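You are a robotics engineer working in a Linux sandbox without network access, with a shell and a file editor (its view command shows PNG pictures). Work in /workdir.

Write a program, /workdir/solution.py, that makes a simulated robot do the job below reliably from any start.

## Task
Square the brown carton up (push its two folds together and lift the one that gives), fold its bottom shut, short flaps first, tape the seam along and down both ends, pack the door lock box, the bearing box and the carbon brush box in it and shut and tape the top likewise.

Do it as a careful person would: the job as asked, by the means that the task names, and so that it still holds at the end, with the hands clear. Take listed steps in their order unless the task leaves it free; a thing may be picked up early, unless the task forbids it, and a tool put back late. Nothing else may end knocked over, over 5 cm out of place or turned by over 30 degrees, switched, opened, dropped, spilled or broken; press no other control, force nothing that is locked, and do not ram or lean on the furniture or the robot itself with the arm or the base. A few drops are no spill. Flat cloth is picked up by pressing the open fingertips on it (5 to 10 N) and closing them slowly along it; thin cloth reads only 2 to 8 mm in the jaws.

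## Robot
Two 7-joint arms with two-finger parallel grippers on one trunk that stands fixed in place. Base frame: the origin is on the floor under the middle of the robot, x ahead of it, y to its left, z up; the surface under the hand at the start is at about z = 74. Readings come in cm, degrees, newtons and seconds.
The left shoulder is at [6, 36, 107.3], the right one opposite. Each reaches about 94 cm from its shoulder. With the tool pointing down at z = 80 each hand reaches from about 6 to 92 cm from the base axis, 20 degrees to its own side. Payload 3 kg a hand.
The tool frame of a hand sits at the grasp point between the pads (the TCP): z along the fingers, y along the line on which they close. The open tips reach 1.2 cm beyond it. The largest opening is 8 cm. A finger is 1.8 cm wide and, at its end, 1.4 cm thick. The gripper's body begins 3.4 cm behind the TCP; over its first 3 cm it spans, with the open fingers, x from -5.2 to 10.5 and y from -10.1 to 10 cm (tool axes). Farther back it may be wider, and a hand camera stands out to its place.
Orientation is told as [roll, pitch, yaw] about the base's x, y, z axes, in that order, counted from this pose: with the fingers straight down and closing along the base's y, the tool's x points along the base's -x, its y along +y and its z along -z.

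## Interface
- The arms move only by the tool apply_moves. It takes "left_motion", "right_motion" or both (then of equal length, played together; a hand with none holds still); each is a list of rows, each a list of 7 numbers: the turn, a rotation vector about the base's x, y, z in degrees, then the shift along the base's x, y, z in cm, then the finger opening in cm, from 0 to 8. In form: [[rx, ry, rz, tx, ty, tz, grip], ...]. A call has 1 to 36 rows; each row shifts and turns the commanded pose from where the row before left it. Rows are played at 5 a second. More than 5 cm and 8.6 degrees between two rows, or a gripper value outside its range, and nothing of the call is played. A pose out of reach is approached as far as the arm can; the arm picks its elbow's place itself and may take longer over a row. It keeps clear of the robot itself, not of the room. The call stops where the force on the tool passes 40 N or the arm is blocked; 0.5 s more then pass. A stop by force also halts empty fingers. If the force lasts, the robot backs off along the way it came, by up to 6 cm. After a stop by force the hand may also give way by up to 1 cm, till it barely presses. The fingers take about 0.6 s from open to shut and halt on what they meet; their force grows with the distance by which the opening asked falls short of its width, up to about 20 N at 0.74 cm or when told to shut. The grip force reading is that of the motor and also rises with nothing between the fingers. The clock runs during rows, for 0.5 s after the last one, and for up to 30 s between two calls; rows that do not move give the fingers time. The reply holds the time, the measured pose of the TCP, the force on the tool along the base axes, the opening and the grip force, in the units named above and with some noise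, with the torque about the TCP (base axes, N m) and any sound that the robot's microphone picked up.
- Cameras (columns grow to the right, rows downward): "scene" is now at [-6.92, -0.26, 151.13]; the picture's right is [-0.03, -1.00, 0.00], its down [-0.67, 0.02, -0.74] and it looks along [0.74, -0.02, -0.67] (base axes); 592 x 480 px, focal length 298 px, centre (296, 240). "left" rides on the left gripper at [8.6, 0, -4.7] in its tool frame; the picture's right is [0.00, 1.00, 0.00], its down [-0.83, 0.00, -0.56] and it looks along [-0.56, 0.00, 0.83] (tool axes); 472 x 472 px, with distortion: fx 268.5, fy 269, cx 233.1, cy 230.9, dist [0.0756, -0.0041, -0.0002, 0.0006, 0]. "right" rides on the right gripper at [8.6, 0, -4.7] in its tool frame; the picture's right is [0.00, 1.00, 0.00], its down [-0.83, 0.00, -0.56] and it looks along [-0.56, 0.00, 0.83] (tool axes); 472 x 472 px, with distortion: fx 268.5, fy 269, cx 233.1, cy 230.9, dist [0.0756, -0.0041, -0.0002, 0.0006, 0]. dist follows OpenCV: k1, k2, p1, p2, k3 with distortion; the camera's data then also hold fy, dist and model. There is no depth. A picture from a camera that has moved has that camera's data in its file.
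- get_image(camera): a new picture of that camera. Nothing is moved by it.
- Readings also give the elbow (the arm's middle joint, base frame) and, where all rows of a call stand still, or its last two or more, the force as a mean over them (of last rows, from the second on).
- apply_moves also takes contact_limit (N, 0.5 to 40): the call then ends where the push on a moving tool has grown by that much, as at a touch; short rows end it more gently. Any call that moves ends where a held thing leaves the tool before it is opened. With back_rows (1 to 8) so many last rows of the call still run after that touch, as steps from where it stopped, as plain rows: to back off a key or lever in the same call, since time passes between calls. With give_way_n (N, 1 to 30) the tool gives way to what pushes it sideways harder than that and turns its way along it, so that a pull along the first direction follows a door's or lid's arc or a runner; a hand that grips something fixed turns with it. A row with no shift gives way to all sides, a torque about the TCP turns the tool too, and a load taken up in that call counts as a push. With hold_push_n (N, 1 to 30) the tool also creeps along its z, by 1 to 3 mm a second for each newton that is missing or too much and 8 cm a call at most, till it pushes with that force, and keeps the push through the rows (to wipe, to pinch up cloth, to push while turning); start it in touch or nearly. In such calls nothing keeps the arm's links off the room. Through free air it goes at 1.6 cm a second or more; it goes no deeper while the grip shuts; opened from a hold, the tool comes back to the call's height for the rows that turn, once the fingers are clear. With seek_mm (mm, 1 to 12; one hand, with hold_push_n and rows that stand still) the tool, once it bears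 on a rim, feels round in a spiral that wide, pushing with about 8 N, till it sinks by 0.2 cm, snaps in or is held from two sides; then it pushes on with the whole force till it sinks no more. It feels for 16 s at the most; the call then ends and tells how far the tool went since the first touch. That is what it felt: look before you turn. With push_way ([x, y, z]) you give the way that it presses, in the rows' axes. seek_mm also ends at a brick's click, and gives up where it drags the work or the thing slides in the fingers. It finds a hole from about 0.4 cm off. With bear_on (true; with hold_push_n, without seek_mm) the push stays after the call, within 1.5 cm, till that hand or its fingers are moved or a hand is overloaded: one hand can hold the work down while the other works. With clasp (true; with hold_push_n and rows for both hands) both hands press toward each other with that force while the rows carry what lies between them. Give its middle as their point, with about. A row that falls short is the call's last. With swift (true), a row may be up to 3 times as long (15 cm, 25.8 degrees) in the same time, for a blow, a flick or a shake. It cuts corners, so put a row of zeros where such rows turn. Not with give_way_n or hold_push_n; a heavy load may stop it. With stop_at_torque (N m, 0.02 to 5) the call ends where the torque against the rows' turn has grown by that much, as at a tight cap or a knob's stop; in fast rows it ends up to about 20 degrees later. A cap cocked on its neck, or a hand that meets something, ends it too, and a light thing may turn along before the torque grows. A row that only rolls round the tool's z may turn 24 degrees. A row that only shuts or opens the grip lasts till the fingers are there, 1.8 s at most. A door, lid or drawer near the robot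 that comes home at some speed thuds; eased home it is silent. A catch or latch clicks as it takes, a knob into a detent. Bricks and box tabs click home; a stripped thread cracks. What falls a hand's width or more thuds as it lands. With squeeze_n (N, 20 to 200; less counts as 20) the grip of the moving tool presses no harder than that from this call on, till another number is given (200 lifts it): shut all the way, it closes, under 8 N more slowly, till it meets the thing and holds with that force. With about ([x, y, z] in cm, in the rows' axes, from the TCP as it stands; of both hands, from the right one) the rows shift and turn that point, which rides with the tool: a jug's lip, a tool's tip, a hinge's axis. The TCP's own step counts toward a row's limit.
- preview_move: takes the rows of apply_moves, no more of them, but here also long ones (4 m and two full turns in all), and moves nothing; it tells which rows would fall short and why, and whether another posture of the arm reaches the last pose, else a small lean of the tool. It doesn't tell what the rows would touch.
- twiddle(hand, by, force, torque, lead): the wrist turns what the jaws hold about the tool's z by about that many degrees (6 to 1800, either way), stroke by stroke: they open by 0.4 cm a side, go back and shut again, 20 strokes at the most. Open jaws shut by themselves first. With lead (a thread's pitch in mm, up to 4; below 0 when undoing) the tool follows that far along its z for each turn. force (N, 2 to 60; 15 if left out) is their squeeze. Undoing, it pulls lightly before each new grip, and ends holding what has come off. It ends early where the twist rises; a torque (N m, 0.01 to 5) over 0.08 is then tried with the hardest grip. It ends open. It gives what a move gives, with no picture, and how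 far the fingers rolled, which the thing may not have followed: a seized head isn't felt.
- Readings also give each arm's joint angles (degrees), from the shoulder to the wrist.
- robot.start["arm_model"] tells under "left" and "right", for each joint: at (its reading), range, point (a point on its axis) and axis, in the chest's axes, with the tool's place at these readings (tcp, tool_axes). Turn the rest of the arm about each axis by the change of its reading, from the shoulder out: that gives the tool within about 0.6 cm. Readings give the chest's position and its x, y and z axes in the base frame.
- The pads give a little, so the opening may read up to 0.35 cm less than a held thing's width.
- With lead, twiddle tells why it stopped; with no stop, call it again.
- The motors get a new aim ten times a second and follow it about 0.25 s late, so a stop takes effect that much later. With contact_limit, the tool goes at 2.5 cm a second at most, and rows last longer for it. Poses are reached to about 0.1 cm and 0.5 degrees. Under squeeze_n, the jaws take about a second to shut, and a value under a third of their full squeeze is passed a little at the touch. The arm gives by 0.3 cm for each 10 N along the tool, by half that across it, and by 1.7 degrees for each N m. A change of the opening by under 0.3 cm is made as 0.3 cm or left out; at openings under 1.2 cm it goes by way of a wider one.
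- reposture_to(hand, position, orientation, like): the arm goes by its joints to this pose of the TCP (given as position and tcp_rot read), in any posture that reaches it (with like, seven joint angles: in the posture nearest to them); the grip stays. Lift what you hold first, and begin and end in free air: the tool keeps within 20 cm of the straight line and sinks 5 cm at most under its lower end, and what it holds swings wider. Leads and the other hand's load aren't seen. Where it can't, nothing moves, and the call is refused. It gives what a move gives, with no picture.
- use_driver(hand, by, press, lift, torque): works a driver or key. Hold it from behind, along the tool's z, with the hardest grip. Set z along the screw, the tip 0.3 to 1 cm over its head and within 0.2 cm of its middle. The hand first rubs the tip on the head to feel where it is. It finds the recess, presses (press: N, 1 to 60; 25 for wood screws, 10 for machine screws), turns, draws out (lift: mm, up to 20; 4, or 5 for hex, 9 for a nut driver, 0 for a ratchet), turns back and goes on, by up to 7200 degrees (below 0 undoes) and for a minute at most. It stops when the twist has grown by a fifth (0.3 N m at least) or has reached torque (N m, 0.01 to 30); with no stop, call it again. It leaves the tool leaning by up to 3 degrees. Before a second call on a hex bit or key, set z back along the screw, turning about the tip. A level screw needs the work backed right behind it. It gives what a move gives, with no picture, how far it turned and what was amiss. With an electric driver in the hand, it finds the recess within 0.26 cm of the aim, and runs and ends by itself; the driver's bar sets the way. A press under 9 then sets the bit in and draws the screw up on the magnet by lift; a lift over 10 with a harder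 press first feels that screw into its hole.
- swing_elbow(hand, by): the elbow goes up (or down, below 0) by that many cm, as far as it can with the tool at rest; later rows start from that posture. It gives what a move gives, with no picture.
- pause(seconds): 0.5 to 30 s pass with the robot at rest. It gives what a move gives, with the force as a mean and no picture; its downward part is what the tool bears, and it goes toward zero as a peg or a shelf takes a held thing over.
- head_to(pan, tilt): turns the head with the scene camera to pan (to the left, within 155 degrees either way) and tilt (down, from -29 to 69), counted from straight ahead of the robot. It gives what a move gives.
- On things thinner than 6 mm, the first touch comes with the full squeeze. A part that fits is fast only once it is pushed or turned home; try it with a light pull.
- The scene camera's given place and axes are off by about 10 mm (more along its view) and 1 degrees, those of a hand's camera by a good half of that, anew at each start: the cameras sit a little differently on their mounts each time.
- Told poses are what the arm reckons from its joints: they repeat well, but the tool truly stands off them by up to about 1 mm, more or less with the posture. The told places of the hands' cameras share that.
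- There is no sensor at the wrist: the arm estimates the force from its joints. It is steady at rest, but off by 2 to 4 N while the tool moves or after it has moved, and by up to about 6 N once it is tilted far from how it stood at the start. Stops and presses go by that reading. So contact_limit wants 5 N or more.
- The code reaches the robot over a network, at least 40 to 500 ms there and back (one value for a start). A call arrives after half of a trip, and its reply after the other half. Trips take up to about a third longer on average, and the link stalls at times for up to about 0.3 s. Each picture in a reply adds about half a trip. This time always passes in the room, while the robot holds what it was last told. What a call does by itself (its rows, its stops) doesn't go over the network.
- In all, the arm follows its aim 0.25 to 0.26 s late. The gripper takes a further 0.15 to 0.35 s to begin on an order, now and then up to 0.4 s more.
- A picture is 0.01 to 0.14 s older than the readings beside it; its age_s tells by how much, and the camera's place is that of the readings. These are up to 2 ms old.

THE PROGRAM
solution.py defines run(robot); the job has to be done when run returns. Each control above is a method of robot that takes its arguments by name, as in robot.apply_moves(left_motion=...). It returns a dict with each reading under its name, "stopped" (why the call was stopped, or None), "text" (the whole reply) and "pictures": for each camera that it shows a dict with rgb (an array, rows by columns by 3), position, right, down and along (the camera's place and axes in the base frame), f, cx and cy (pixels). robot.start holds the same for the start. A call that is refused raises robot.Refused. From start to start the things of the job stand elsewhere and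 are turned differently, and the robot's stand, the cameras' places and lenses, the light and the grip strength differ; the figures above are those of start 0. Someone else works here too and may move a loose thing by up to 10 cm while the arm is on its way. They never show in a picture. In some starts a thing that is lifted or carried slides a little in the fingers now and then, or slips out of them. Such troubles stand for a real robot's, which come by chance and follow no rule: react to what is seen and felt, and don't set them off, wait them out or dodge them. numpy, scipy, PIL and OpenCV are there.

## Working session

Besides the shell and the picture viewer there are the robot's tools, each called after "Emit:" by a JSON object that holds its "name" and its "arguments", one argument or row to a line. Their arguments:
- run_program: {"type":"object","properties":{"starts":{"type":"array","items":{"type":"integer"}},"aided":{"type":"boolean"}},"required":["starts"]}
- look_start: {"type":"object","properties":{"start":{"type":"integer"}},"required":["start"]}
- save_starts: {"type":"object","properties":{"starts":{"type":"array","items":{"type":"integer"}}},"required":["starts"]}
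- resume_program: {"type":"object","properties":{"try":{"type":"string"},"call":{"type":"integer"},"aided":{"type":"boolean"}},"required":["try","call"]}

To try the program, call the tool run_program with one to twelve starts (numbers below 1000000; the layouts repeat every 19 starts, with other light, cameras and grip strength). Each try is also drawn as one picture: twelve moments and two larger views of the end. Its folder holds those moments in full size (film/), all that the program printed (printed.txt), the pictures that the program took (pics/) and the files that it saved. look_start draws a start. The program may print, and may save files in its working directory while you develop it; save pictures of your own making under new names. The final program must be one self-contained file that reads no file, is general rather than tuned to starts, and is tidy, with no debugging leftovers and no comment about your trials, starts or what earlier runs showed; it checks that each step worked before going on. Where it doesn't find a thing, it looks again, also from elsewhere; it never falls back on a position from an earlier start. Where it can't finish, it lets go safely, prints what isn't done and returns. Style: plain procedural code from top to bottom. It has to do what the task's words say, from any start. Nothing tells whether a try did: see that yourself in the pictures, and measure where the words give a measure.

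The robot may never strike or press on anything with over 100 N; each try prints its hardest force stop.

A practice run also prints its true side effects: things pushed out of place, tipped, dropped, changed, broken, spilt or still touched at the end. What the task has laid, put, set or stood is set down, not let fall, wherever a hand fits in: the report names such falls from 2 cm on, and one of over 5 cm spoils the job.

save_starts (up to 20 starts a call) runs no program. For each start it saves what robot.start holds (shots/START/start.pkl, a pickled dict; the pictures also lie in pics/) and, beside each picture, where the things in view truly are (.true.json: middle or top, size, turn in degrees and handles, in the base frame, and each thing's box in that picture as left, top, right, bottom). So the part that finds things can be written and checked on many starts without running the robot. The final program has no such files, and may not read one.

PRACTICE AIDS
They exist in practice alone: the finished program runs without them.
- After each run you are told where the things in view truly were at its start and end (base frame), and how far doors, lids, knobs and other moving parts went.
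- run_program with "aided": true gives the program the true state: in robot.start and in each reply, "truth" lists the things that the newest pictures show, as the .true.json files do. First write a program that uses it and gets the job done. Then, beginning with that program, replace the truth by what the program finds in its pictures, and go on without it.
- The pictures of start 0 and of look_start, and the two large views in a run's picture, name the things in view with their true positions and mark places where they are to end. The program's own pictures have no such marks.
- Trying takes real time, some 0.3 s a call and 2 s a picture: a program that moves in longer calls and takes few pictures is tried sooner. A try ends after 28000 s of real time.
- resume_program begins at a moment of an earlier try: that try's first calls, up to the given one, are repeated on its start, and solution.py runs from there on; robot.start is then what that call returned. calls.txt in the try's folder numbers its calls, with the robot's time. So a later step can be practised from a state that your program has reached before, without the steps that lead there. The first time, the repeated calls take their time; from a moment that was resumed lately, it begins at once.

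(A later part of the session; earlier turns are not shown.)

Emit:
{"name": "run_program", "arguments": {
  "starts": [181,182,183,184,185,186,187,188,189,190],
  "aided": false
}}

```text
start 181: the program ran to its end; ended at 1104 s after 488 calls; force stops 0; side effects: none; picture: runs/099_start181/film.png
truly, at the start (base frame, cm): brown carton middle [71.9, -15.2, 74.2], turned -78.0 degrees; door lock box middle [76.0, 19.3, 76.0], turned -92.0 degrees; brown carton inside top [67.5, -16.1, 81.3], turned -78.0 degrees; bearing box middle [75.4, 6.1, 75.0], turned 15.0 degrees; carbon brush box middle [86.0, 3.8, 75.3], turned 80.0 degrees; brown carton back bottom flap middle [66.3, -30.7, 75.1], turned to 0.0 degrees (shut 90.0, open 0.0); brown carton right bottom flap middle [67.3, -33.5, 74.4], turned to -0.0 degrees (shut 90.0, open 0.0); brown carton front bottom flap middle [63.4, -17.0, 74.2], turned to 0.0 degrees (shut 90.0, open 0.0); brown carton back wall middle [74.7, -28.9, 75.1], turned to 178.0 degrees (shut 90.0, open 0.0); brown carton left bottom flap middle [63.2, -13.9, 74.8], turned to 0.0 degrees (shut 90.0, open 0.0); brown carton left wall middle [71.3, -12.3, 74.8], turned to 2.0 degrees (shut 90.0, open 0.0); brown carton back top flap middle [83.2, -27.1, 75.1], turned to 0.0 degrees (shut 90.0, open 0.0); red tape gun middle [77.2, -57.0, 76.9], turned 26.0 degrees; brown carton front top flap middle [80.3, -13.4, 74.2], turned to 0.0 degrees (shut 90.0, open 0.0); brown carton left top flap middle [79.4, -10.6, 74.8], turned to 0.0 degrees (shut 90.0, open 0.0)
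truly, at the end (base frame, cm): brown carton middle [64.0, 1.0, 79.2], turned 0.0 degrees
truly, parts that move: brown carton back bottom flap turns from 90 (shut) to 0 (open) degrees: 0 at the start, 0 to 90.3 on the way, 90 at the end; brown carton right bottom flap turns from 90 (shut) to 0 (open) degrees: -0 at the start, -0 to 167.4 on the way, 89.7 at the end; brown carton front bottom flap turns from 90 (shut) to 0 (open) degrees: 0 at the start, 0 to 90.3 on the way, 90 at the end; brown carton back wall turns from 90 (shut) to 0 (open) degrees: 178 at the start, 45 to 178 on the way, 91.7 at the end; brown carton left bottom flap turns from 90 (shut) to 0 (open) degrees: 0 at the start, 0 to 166.9 on the way, 89.7 at the end; brown carton left wall turns from 90 (shut) to 0 (open) degrees: 2 at the start, 2 to 135 on the way, 88.3 at the end; brown carton back top flap turns from 90 (shut) to 0 (open) degrees: 0 at the start, -96.8 to 90.4 on the way, 90.2 at the end; brown carton front top flap turns from 90 (shut) to 0 (open) degrees: 0 at the start, -101.1 to 90.3 on the way, 90.3 at the end
the carbon brush box slipped from the fingers
a held thing slipped from the fingers
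the tape gun is not to be seen
a held thing slipped from the fingers

start 182: the program ran to its end; ended at 781 s after 327 calls; force stops 0; side effects: none; picture: runs/099_start182/film.png
truly, at the start (base frame, cm): brown carton middle [67.9, -20.1, 74.2], turned -48.0 degrees; door lock box middle [59.2, 9.3, 76.0], turned -82.0 degrees; brown carton inside top [64.6, -23.1, 81.3], turned -48.0 degrees; bearing box middle [76.4, 11.0, 75.0], turned 64.0 degrees; carbon brush box middle [65.0, 22.1, 75.3], turned -9.0 degrees; brown carton left bottom flap middle [59.8, -23.4, 74.8], turned to 0.0 degrees (shut 90.0, open 0.0); brown carton front bottom flap middle [61.6, -25.9, 74.2], turned to 0.0 degrees (shut 90.0, open 0.0); brown carton back bottom flap middle [71.0, -36.2, 75.1], turned to 0.0 degrees (shut 90.0, open 0.0); brown carton left wall middle [65.9, -17.9, 74.8], turned to 2.0 degrees (shut 90.0, open 0.0); brown carton left top flap middle [72.0, -12.3, 74.8], turned to 0.0 degrees (shut 90.0, open 0.0); brown carton front top flap middle [74.3, -14.3, 74.2], turned to 0.0 degrees (shut 90.0, open 0.0); brown carton back wall middle [77.4, -30.4, 75.1], turned to 178.0 degrees (shut 90.0, open 0.0)
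truly, at the end (base frame, cm): brown carton middle [63.9, -2.0, 79.2], turned -1.0 degrees; brown carton back top flap middle [64.2, -12.8, 84.3], turned to 90.2 degrees (shut 90.0, open 0.0)
truly, parts that move: brown carton left bottom flap turns from 90 (shut) to 0 (open) degrees: 0 at the start, 0 to 166.8 on the way, 89.7 at the end; brown carton front bottom flap turns from 90 (shut) to 0 (open) degrees: 0 at the start, 0 to 90.3 on the way, 90.1 at the end; brown carton back bottom flap turns from 90 (shut) to 0 (open) degrees: 0 at the start, 0 to 90.3 on the way, 90.1 at the end; brown carton left wall turns from 90 (shut) to 0 (open) degrees: 2 at the start, 2 to 135 on the way, 87.7 at the end; brown carton left top flap turns from 90 (shut) to 0 (open) degrees: 0 at the start, -100.9 to 168.5 on the way, 90 at the end; brown carton front top flap turns from 90 (shut) to 0 (open) degrees: 0 at the start, -96.8 to 90.4 on the way, 90.3 at the end; brown carton back wall turns from 90 (shut) to 0 (open) degrees: 178 at the start, 45 to 178 on the way, 92.3 at the end; brown carton back top flap turns from 90 (shut) to 0 (open) degrees: 0 at the start, -99.9 to 90.3 on the way, 90.2 at the end

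start 183: the program ran to its end; ended at 742 s after 335 calls; force stops 0; side effects: none; picture: runs/099_start183/film.png
truly, at the start (base frame, cm): brown carton middle [70.3, -5.8, 74.2], turned -105.0 degrees; door lock box middle [78.6, 14.2, 76.0], turned -178.0 degrees; brown carton inside top [65.9, -4.6, 81.3], turned -105.0 degrees; bearing box middle [71.2, 21.2, 75.0], turned -96.0 degrees; carbon brush box middle [71.3, 34.7, 75.3], turned 18.0 degrees; brown carton back bottom flap middle [58.3, -17.0, 75.1], turned to 0.0 degrees (shut 90.0, open 0.0); brown carton back wall middle [66.6, -19.3, 75.1], turned to 178.0 degrees (shut 90.0, open 0.0); brown carton back top flap middle [75.0, -21.5, 75.1], turned to 0.0 degrees (shut 90.0, open 0.0); brown carton front bottom flap middle [61.9, -3.5, 74.2], turned to 0.0 degrees (shut 90.0, open 0.0); brown carton left bottom flap middle [63.1, -0.7, 74.8], turned to 0.0 degrees (shut 90.0, open 0.0); brown carton left wall middle [71.0, -2.8, 74.8], turned to 2.0 degrees (shut 90.0, open 0.0); brown carton front top flap middle [78.6, -8.0, 74.2], turned to 0.0 degrees (shut 90.0, open 0.0); brown carton left top flap middle [79.0, -5.0, 74.8], turned to 0.0 degrees (shut 90.0, open 0.0); red tape gun middle [72.9, -44.6, 76.9], turned 10.0 degrees
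truly, at the end (base frame, cm): brown carton middle [64.1, 4.1, 79.2], turned -1.0 degrees; red tape gun middle [72.9, -44.9, 76.9], turned 9.0 degrees
truly, parts that move: brown carton back bottom flap turns from 90 (shut) to 0 (open) degrees: 0 at the start, 0 to 90.4 on the way, 90.1 at the end; brown carton back wall turns from 90 (shut) to 0 (open) degrees: 178 at the start, 45 to 178 on the way, 91.8 at the end; brown carton back top flap turns from 90 (shut) to 0 (open) degrees: 0 at the start, -97.2 to 90.4 on the way, 90.2 at the end; brown carton front bottom flap turns from 90 (shut) to 0 (open) degrees: 0 at the start, 0 to 90.3 on the way, 90.1 at the end; brown carton left bottom flap turns from 90 (shut) to 0 (open) degrees: 0 at the start, 0 to 167 on the way, 89.7 at the end; brown carton left wall turns from 90 (shut) to 0 (open) degrees: 2 at the start, 2 to 135 on the way, 88.2 at the end; brown carton front top flap turns from 90 (shut) to 0 (open) degrees: 0 at the start, -99.6 to 90.4 on the way, 90.3 at the end; brown carton left top flap turns from 90 (shut) to 0 (open) degrees: 0 at the start, -99 to 166.2 on the way, 90 at the end

start 184: the program ran to its end; ended at 769 s after 340 calls; force stops 0; side effects: none; picture: runs/099_start184/film.png
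truly, at the start (base frame, cm): brown carton middle [68.4, -7.2, 74.2], turned -89.0 degrees; door lock box middle [60.4, 18.7, 76.0], turned -14.0 degrees; brown carton inside top [64.0, -7.3, 81.3], turned -89.0 degrees; bearing box middle [76.6, 14.9, 75.0], turned 44.0 degrees; carbon brush box middle [83.6, 31.3, 75.3], turned -51.0 degrees; brown carton back bottom flap middle [60.1, -21.4, 75.1], turned to 0.0 degrees (shut 90.0, open 0.0); brown carton front bottom flap middle [59.8, -7.4, 74.2], turned to 0.0 degrees (shut 90.0, open 0.0); brown carton left bottom flap middle [60.1, -4.4, 74.8], turned to 0.0 degrees (shut 90.0, open 0.0); brown carton back wall middle [68.7, -21.2, 75.1], turned to 178.0 degrees (shut 90.0, open 0.0); brown carton left wall middle [68.4, -4.2, 74.8], turned to 2.0 degrees (shut 90.0, open 0.0); brown carton back top flap middle [77.4, -21.0, 75.1], turned to 0.0 degrees (shut 90.0, open 0.0); brown carton front top flap middle [77.1, -7.0, 74.2], turned to 0.0 degrees (shut 90.0, open 0.0); brown carton left top flap middle [76.6, -4.0, 74.8], turned to 0.0 degrees (shut 90.0, open 0.0)
truly, at the end (base frame, cm): brown carton middle [64.0, 9.2, 79.2], turned 0.0 degrees; brown carton front top flap middle [64.0, 5.6, 84.3], turned to 90.3 degrees (shut 90.0, open 0.0); brown carton left top flap middle [57.6, 2.2, 83.9], turned to 90.0 degrees (shut 90.0, open 0.0); brown carton left wall middle [54.0, 2.1, 79.2], turned to 88.1 degrees (shut 90.0, open 0.0)
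truly, parts that move: brown carton back bottom flap turns from 90 (shut) to 0 (open) degrees: 0 at the start, 0 to 90.3 on the way, 90.1 at the end; brown carton front bottom flap turns from 90 (shut) to 0 (open) degrees: 0 at the start, -0.2 to 90.3 on the way, 90.1 at the end; brown carton left bottom flap turns from 90 (shut) to 0 (open) degrees: 0 at the start, 0 to 167.4 on the way, 89.7 at the end; brown carton back wall turns from 90 (shut) to 0 (open) degrees: 178 at the start, 45 to 178 on the way, 91.9 at the end; brown carton left wall turns from 90 (shut) to 0 (open) degrees: 2 at the start, 2 to 135 on the way, 88.1 at the end; brown carton back top flap turns from 90 (shut) to 0 (open) degrees: 0 at the start, -98.2 to 90.4 on the way, 90.2 at the end; brown carton front top flap turns from 90 (shut) to 0 (open) degrees: 0 at the start, -99 to 90.4 on the way, 90.3 at the end; brown carton left top flap turns from 90 (shut) to 0 (open) degrees: 0 at the start, -98.4 to 167.6 on the way, 90 at the end

start 185: the program ran to its end; ended at 895 s after 386 calls; force stops 0; side effects: wc gun on the floor; picture: runs/099_start185/film.png
truly, at the start (base frame, cm): brown carton middle [69.6, -15.4, 74.2], turned -66.0 degrees; door lock box middle [80.2, 3.8, 76.0], turned 89.0 degrees; brown carton inside top [65.6, -17.3, 81.3], turned -66.0 degrees; bearing box middle [55.7, 16.5, 75.0], turned 96.0 degrees; carbon brush box middle [65.2, 5.6, 75.3], turned -100.0 degrees; brown carton left bottom flap middle [60.9, -16.1, 74.8], turned to 0.0 degrees (shut 90.0, open 0.0); brown carton front bottom flap middle [61.7, -19.0, 74.2], turned to 0.0 degrees (shut 90.0, open 0.0); brown carton back bottom flap middle [67.5, -31.7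, 75.1], turned to 0.0 degrees (shut 90.0, open 0.0); brown carton left wall middle [68.4, -12.7, 74.8], turned to 2.0 degrees (shut 90.0, open 0.0); brown carton back wall middle [75.4, -28.2, 75.1], turned to 178.0 degrees (shut 90.0, open 0.0); brown carton left top flap middle [75.9, -9.3, 74.8], turned to 0.0 degrees (shut 90.0, open 0.0); brown carton front top flap middle [77.5, -11.9, 74.2], turned to 0.0 degrees (shut 90.0, open 0.0)
truly, at the end (base frame, cm): brown carton middle [64.2, -0.8, 79.2], turned -8.0 degrees; carbon brush box middle [64.0, -7.0, 81.6], turned 84.0 degrees; brown carton right top flap middle [70.0, -8.9, 83.9], turned to 90.1 degrees (shut 90.0, open 0.0); brown carton back top flap middle [63.2, -11.6, 84.3], turned to 90.2 degrees (shut 90.0, open 0.0); brown carton front top flap middle [63.7, -4.3, 84.3], turned to 90.3 degrees (shut 90.0, open 0.0); brown carton left top flap middle [56.9, -7.0, 83.9], turned to 90.0 degrees (shut 90.0, open 0.0); brown carton right wall middle [73.5, -9.3, 79.2], turned to 88.1 degrees (shut 90.0, open 0.0); brown carton back wall middle [62.7, -15.1, 79.2], turned to 91.9 degrees (shut 90.0, open 0.0); brown carton left wall middle [53.4, -6.6, 79.2], turned to 88.1 degrees (shut 90.0, open 0.0)
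truly, parts that move: brown carton left bottom flap turns from 90 (shut) to 0 (open) degrees: 0 at the start, 0 to 166.5 on the way, 89.7 at the end; brown carton front bottom flap turns from 90 (shut) to 0 (open) degrees: 0 at the start, 0 to 90.3 on the way, 90 at the end; brown carton back bottom flap turns from 90 (shut) to 0 (open) degrees: 0 at the start, 0 to 90.4 on the way, 90 at the end; brown carton left wall turns from 90 (shut) to 0 (open) degrees: 2 at the start, 2 to 135 on the way, 88.1 at the end; brown carton back wall turns from 90 (shut) to 0 (open) degrees: 178 at the start, 45 to 178 on the way, 91.9 at the end; brown carton left top flap turns from 90 (shut) to 0 (open) degrees: 0 at the start, -98.1 to 165.1 on the way, 90 at the end; brown carton front top flap turns from 90 (shut) to 0 (open) degrees: 0 at the start, -97.8 to 90.4 on the way, 90.3 at the end; brown carton back top flap turns from 90 (shut) to 0 (open) degrees: 0 at the start, -100.9 to 90.3 on the way, 90.2 at the end
a hand fell 8 cm short of its aim
a hand fell 24 cm short of its aim
the tape gun is not to be seen
Stopped: the roll of tape is not to be seen. Not done: tape the top, put the gun back.

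start 186: the program ran to its end; ended at 807 s after 360 calls; force stops 0; side effects: none; picture: runs/099_start186/film.png
truly, at the start (base frame, cm): brown carton middle [72.9, -14.0, 74.2], turned -118.0 degrees; door lock box middle [78.6, 14.5, 76.0], turned -93.0 degrees; brown carton inside top [68.9, -11.9, 81.3], turned -118.0 degrees; bearing box middle [56.9, 5.0, 75.0], turned -28.0 degrees; carbon brush box middle [73.2, 26.8, 75.3], turned -133.0 degrees; brown carton right wall middle [64.9, -29.0, 74.4], turned to 2.0 degrees (shut 90.0, open 0.0); brown carton back wall middle [66.4, -26.3, 75.1], turned to 178.0 degrees (shut 90.0, open 0.0); brown carton right bottom flap middle [57.7, -25.2, 74.4], turned to -0.0 degrees (shut 90.0, open 0.0); brown carton back bottom flap middle [58.7, -22.3, 75.1], turned to 0.0 degrees (shut 90.0, open 0.0); brown carton back top flap middle [74.0, -30.4, 75.1], turned to 0.0 degrees (shut 90.0, open 0.0); brown carton front bottom flap middle [65.2, -9.9, 74.2], turned to 0.0 degrees (shut 90.0, open 0.0); red tape gun middle [79.4, -49.4, 76.9], turned 4.0 degrees; brown carton front top flap middle [80.5, -18.0, 74.2], turned to 0.0 degrees (shut 90.0, open 0.0); brown carton left wall middle [74.3, -11.3, 74.8], turned to 2.0 degrees (shut 90.0, open 0.0); brown carton left bottom flap middle [67.0, -7.5, 74.8], turned to 0.0 degrees (shut 90.0, open 0.0); brown carton left top flap middle [81.6, -15.1, 74.8], turned to 0.0 degrees (shut 90.0, open 0.0)
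truly, at the end (base frame, cm): brown carton middle [63.9, 1.7, 79.2], turned 0.0 degrees
truly, parts that move: brown carton right wall turns from 90 (shut) to 0 (open) degrees: 2 at the start, 2 to 89.7 on the way, 87.9 at the end; brown carton back wall turns from 90 (shut) to 0 (open) degrees: 178 at the start, 45 to 178 on the way, 92.1 at the end; brown carton right bottom flap turns from 90 (shut) to 0 (open) degrees: -0 at the start, -0 to 167.1 on the way, 89.7 at the end; brown carton back bottom flap turns from 90 (shut) to 0 (open) degrees: 0 at the start, 0 to 90.4 on the way, 90 at the end; brown carton back top flap turns from 90 (shut) to 0 (open) degrees: 0 at the start, -97.6 to 90.3 on the way, 90.2 at the end; brown carton front bottom flap turns from 90 (shut) to 0 (open) degrees: 0 at the start, 0 to 90.3 on the way, 90 at the end; brown carton front top flap turns from 90 (shut) to 0 (open) degrees: 0 at the start, -101.1 to 90.4 on the way, 90.3 at the end; brown carton left wall turns from 90 (shut) to 0 (open) degrees: 2 at the start, 2 to 135 on the way, 87.9 at the end
the bearing box slipped from the fingers
the bearing box slipped from the fingers

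start 187: the program ran to its end; ended at 781 s after 353 calls; force stops 0; side effects: none; picture: runs/099_start187/film.png
truly, at the start (base frame, cm): brown carton middle [69.6, -18.4, 74.2], turned -50.0 degrees; door lock box middle [62.8, -0.7, 76.0], turned -179.0 degrees; brown carton inside top [66.2, -21.2, 81.3], turned -50.0 degrees; bearing box middle [73.0, -0.2, 75.0], turned 3.0 degrees; carbon brush box middle [67.3, 14.2, 75.3], turned -37.0 degrees; brown carton left bottom flap middle [61.4, -21.3, 74.8], turned to 0.0 degrees (shut 90.0, open 0.0); brown carton front bottom flap middle [63.0, -23.9, 74.2], turned to 0.0 degrees (shut 90.0, open 0.0); brown carton back bottom flap middle [71.9, -34.7, 75.1], turned to 0.0 degrees (shut 90.0, open 0.0); brown carton left wall middle [67.7, -16.1, 74.8], turned to 2.0 degrees (shut 90.0, open 0.0); brown carton left top flap middle [74.1, -10.8, 74.8], turned to 0.0 degrees (shut 90.0, open 0.0); brown carton right bottom flap middle [74.1, -36.8, 74.4], turned to -0.0 degrees (shut 90.0, open 0.0); brown carton front top flap middle [76.3, -12.9, 74.2], turned to 0.0 degrees (shut 90.0, open 0.0); brown carton back wall middle [78.5, -29.2, 75.1], turned to 178.0 degrees (shut 90.0, open 0.0)
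truly, at the end (base frame, cm): brown carton middle [64.1, -2.8, 79.2], turned -1.0 degrees; brown carton back top flap middle [64.1, -13.6, 84.3], turned to 90.2 degrees (shut 90.0, open 0.0); brown carton left top flap middle [57.5, -9.7, 83.9], turned to 90.0 degrees (shut 90.0, open 0.0); brown carton back wall middle [64.0, -17.1, 79.2], turned to 91.2 degrees (shut 90.0, open 0.0)
truly, parts that move: brown carton left bottom flap turns from 90 (shut) to 0 (open) degrees: 0 at the start, 0 to 167.1 on the way, 89.7 at the end; brown carton front bottom flap turns from 90 (shut) to 0 (open) degrees: 0 at the start, 0 to 90.4 on the way, 90 at the end; brown carton back bottom flap turns from 90 (shut) to 0 (open) degrees: 0 at the start, 0 to 90.3 on the way, 90 at the end; brown carton left wall turns from 90 (shut) to 0 (open) degrees: 2 at the start, 2 to 135 on the way, 88.8 at the end; brown carton left top flap turns from 90 (shut) to 0 (open) degrees: 0 at the start, -97.8 to 163.7 on the way, 90 at the end; brown carton right bottom flap turns from 90 (shut) to 0 (open) degrees: -0 at the start, -0 to 166.8 on the way, 89.7 at the end; brown carton front top flap turns from 90 (shut) to 0 (open) degrees: 0 at the start, -98.3 to 90.3 on the way, 90.3 at the end; brown carton back wall turns from 90 (shut) to 0 (open) degrees: 178 at the start, 45 to 178 on the way, 91.2 at the end
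the flat carton has moved

start 188: the program ran to its end; ended at 837 s after 356 calls; force stops 0; side effects: none; picture: runs/099_start188/film.png
truly, at the start (base frame, cm): brown carton middle [75.6, -16.2, 74.2], turned -123.0 degrees; door lock box middle [68.1, 13.5, 76.0], turned -76.0 degrees; brown carton inside top [71.8, -13.8, 81.3], turned -123.0 degrees; bearing box middle [65.8, 1.3, 75.0], turned -97.0 degrees; carbon brush box middle [87.4, 8.9, 75.3], turned 104.0 degrees; brown carton back bottom flap middle [60.7, -23.2, 75.1], turned to 0.0 degrees (shut 90.0, open 0.0); brown carton back wall middle [67.9, -27.9, 75.1], turned to 178.0 degrees (shut 90.0, open 0.0); brown carton front bottom flap middle [68.4, -11.5, 74.2], turned to 0.0 degrees (shut 90.0, open 0.0); brown carton left bottom flap middle [70.3, -9.2, 74.8], turned to 0.0 degrees (shut 90.0, open 0.0); brown carton back top flap middle [75.1, -32.7, 75.1], turned to 0.0 degrees (shut 90.0, open 0.0); brown carton left wall middle [77.2, -13.7, 74.8], turned to 2.0 degrees (shut 90.0, open 0.0); brown carton front top flap middle [82.8, -21.0, 74.2], turned to 0.0 degrees (shut 90.0, open 0.0); brown carton left top flap middle [84.1, -18.2, 74.8], turned to 0.0 degrees (shut 90.0, open 0.0)
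truly, at the end (base frame, cm): brown carton middle [68.3, 0.6, 79.2], turned 2.0 degrees
truly, parts that move: brown carton back bottom flap turns from 90 (shut) to 0 (open) degrees: 0 at the start, 0 to 90.4 on the way, 90 at the end; brown carton back wall turns from 90 (shut) to 0 (open) degrees: 178 at the start, 45 to 178 on the way, 92.7 at the end; brown carton front bottom flap turns from 90 (shut) to 0 (open) degrees: 0 at the start, -0.2 to 90.3 on the way, 90 at the end; brown carton left bottom flap turns from 90 (shut) to 0 (open) degrees: 0 at the start, 0 to 166.7 on the way, 89.7 at the end; brown carton back top flap turns from 90 (shut) to 0 (open) degrees: 0 at the start, -96.8 to 90.3 on the way, 90.2 at the end; brown carton left wall turns from 90 (shut) to 0 (open) degrees: 2 at the start, 2 to 135 on the way, 87.3 at the end; brown carton front top flap turns from 90 (shut) to 0 (open) degrees: 0 at the start, -100.2 to 90.4 on the way, 90.3 at the end; brown carton left top flap turns from 90 (shut) to 0 (open) degrees: 0 at the start, -100.4 to 166.9 on the way, 90 at the end

start 189: the program ran to its end; ended at 868 s after 352 calls; force stops 0; side effects: none; picture: runs/099_start189/film.png
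truly, at the start (base frame, cm): brown carton middle [74.1, -21.1, 74.2], turned -103.0 degrees; door lock box middle [78.8, -1.9, 76.0], turned -66.0 degrees; brown carton inside top [69.7, -20.1, 81.3], turned -103.0 degrees; bearing box middle [64.4, 15.0, 75.0], turned 71.0 degrees; carbon brush box middle [58.7, -0.1, 75.3], turned 49.0 degrees; brown carton back bottom flap middle [62.5, -32.7, 75.1], turned to 0.0 degrees (shut 90.0, open 0.0); brown carton front bottom flap middle [65.7, -19.1, 74.2], turned to 0.0 degrees (shut 90.0, open 0.0); brown carton left bottom flap middle [66.8, -16.3, 74.8], turned to 0.0 degrees (shut 90.0, open 0.0); brown carton back wall middle [70.9, -34.7, 75.1], turned to 178.0 degrees (shut 90.0, open 0.0); brown carton left wall middle [74.8, -18.2, 74.8], turned to 2.0 degrees (shut 90.0, open 0.0)
truly, at the end (base frame, cm): brown carton middle [63.5, -6.8, 79.2], turned -3.0 degrees; brown carton back top flap middle [63.5, -17.6, 84.3], turned to 90.2 degrees (shut 90.0, open 0.0); brown carton left top flap middle [56.8, -13.5, 83.9], turned to 90.0 degrees (shut 90.0, open 0.0); brown carton back wall middle [63.3, -21.2, 79.2], turned to 92.0 degrees (shut 90.0, open 0.0); brown carton left wall middle [53.2, -13.5, 79.2], turned to 88.0 degrees (shut 90.0, open 0.0)
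truly, parts that move: brown carton back bottom flap turns from 90 (shut) to 0 (open) degrees: 0 at the start, 0 to 90.3 on the way, 90.1 at the end; brown carton front bottom flap turns from 90 (shut) to 0 (open) degrees: 0 at the start, 0 to 90.3 on the way, 90.1 at the end; brown carton left bottom flap turns from 90 (shut) to 0 (open) degrees: 0 at the start, 0 to 165.8 on the way, 89.7 at the end; brown carton back wall turns from 90 (shut) to 0 (open) degrees: 178 at the start, 45 to 178 on the way, 92 at the end; brown carton left wall turns from 90 (shut) to 0 (open) degrees: 2 at the start, 2 to 135 on the way, 88 at the end; brown carton back top flap turns from 90 (shut) to 0 (open) degrees: 0 at the start, -97.7 to 90.3 on the way, 90.2 at the end; brown carton front top flap turns from 90 (shut) to 0 (open) degrees: 0 at the start, -99.6 to 90.4 on the way, 90.3 at the end; brown carton left top flap turns from 90 (shut) to 0 (open) degrees: 0 at the start, -98.1 to 164.7 on the way, 90 at the end

start 190: the program ran to its end; ended at 844 s after 352 calls; force stops 0; side effects: none; picture: runs/099_start190/film.png
truly, at the start (base frame, cm): brown carton middle [72.6, -25.1, 74.2], turned -67.0 degrees; door lock box middle [61.1, -6.4, 76.0], turned 73.0 degrees; brown carton inside top [68.5, -26.8, 81.3], turned -67.0 degrees; bearing box middle [73.2, -2.5, 75.0], turned 52.0 degrees; carbon brush box middle [78.8, 14.0, 75.3], turned 53.0 degrees; brown carton left bottom flap middle [63.9, -25.5, 74.8], turned to 0.0 degrees (shut 90.0, open 0.0); brown carton front bottom flap middle [64.7, -28.4, 74.2], turned to 0.0 degrees (shut 90.0, open 0.0); brown carton back bottom flap middle [70.1, -41.3, 75.1], turned to 0.0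 degrees (shut 90.0, open 0.0); brown carton left wall middle [71.5, -22.3, 74.8], turned to 2.0 degrees (shut 90.0, open 0.0); brown carton back wall middle [78.1, -37.9, 75.1], turned to 178.0 degrees (shut 90.0, open 0.0); brown carton left top flap middle [79.1, -19.1, 74.8], turned to 0.0 degrees (shut 90.0, open 0.0); brown carton front top flap middle [80.6, -21.7, 74.2], turned to 0.0 degrees (shut 90.0, open 0.0); brown carton back top flap middle [86.0, -34.6, 75.1], turned to 0.0 degrees (shut 90.0, open 0.0); red tape gun middle [76.8, -58.2, 76.9], turned -11.0 degrees
truly, at the end (base frame, cm): brown carton middle [68.7, -7.2, 79.2], turned 0.0 degrees; brown carton left top flap middle [62.3, -14.1, 83.9], turned to 90.0 degrees (shut 90.0, open 0.0); brown carton back top flap middle [69.2, -17.9, 84.3], turned to 90.2 degrees (shut 90.0, open 0.0); brown carton left wall middle [58.7, -14.3, 79.2], turned to 87.3 degrees (shut 90.0, open 0.0); brown carton back wall middle [69.2, -21.5, 79.2], turned to 92.7 degrees (shut 90.0, open 0.0)
truly, parts that move: brown carton left bottom flap turns from 90 (shut) to 0 (open) degrees: 0 at the start, 0 to 168.5 on the way, 89.7 at the end; brown carton front bottom flap turns from 90 (shut) to 0 (open) degrees: 0 at the start, 0 to 90.3 on the way, 90 at the end; brown carton back bottom flap turns from 90 (shut) to 0 (open) degrees: 0 at the start, 0 to 90.3 on the way, 90 at the end; brown carton left wall turns from 90 (shut) to 0 (open) degrees: 2 at the start, 2 to 135 on the way, 87.3 at the end; brown carton back wall turns from 90 (shut) to 0 (open) degrees: 178 at the start, 45 to 178 on the way, 92.7 at the end; brown carton left top flap turns from 90 (shut) to 0 (open) degrees: 0 at the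 start, -98.9 to 168.1 on the way, 90 at the end; brown carton front top flap turns from 90 (shut) to 0 (open) degrees: 0 at the start, -97 to 90.4 on the way, 90.3 at the end; brown carton back top flap turns from 90 (shut) to 0 (open) degrees: 0 at the start, -100.3 to 90.3 on the way, 90.2 at the end
a held thing slipped from the fingers
```

```bash
cd /workdir; cp solution.py dev/final_099.py; ls runs/099_start185 runs/099_start185/film; ls runs/099_start185/pics | tail -30; tail -75 runs/099_start185/calls.txt | cut -c1-200; cd dev; python ends.py ../runs/099_start*
```

```text
runs/099_start185:
calls.txt
film
film.png
pics
printed.txt
solution.py

runs/099_start185/film:
00_0s.png
01_44s.png
02_68s.png
03_105s.png
04_153s.png
05_200s.png
06_287s.png
07_359s.png
08_499s.png
09_695s.png
10_773s.png
11_895s.png
384_right.json
384_right.png
411_right.json
411_right.png
413_right.json
413_right.png
415_right.json
415_right.png
417_right.json
417_right.png
419_right.json
419_right.png
421_right.json
421_right.png
423_right.json
423_right.png
425_right.json
425_right.png
428_right.json
428_right.png
430_right.json
430_right.png
432_right.json
432_right.png
434_right.json
434_right.png
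436_right.json
436_right.png
438_right.json
438_right.png
312 702.8 s apply_moves
313 706.0 s apply_moves
314 706.1 s get_image
315 706.4 s get_image
316 710.1 s apply_moves
317 714.1 s apply_moves
318 715.5 s apply_moves
319 715.6 s get_image
320 719.1 s apply_moves
321 719.2 s get_image
322 723.2 s apply_moves
323 723.3 s get_image
324 724.6 s apply_moves
325 726.4 s apply_moves
326 728.2 s apply_moves
327 729.3 s pause
328 729.4 s get_image
329 731.1 s apply_moves
330 731.2 s get_image
331 733.1 s apply_moves
332 734.0 s apply_moves
333 738.0 s apply_moves
334 740.8 s apply_moves
335 740.9 s get_image
336 742.6 s apply_moves
337 744.8 s apply_moves
338 748.6 s apply_moves
339 751.6 s apply_moves
340 752.6 s apply_moves
341 758.0 s apply_moves
342 763.2 s apply_moves
343 765.1 s apply_moves
344 772.9 s apply_moves
345 775.7 s apply_moves
346 777.4 s apply_moves
347 779.2 s apply_moves
348 781.6 s apply_moves
349 782.5 s apply_moves
350 783.3 s apply_moves
351 784.9 s apply_moves
352 787.3 s apply_moves
353 788.1 s apply_moves
354 790.1 s apply_moves
355 798.0 s apply_moves
356 804.2 s apply_moves
357 807.2 s apply_moves
358 811.9 s apply_moves
359 816.3 s apply_moves
360 816.4 s get_image
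361 819.1 s apply_moves
362 819.2 s get_image
363 823.2 s apply_moves
364 823.3 s get_image
365 829.5 s apply_moves
366 829.6 s get_image
367 834.9 s apply_moves
368 835.0 s get_image
369 841.6 s apply_moves
370 841.8 s get_image
371 845.4 s apply_moves
372 845.5 s get_image
373 848.5 s apply_moves
374 848.7 s get_image
375 860.6 s apply_moves
376 860.7 s get_image
377 864.0 s apply_moves
378 864.1 s get_image
379 876.5 s apply_moves
380 876.7 s get_image
381 879.7 s apply_moves
382 879.9 s get_image
383 892.0 s apply_moves
384 892.1 s get_image
385 895.2 s apply_moves
386 895.3 s get_image
```

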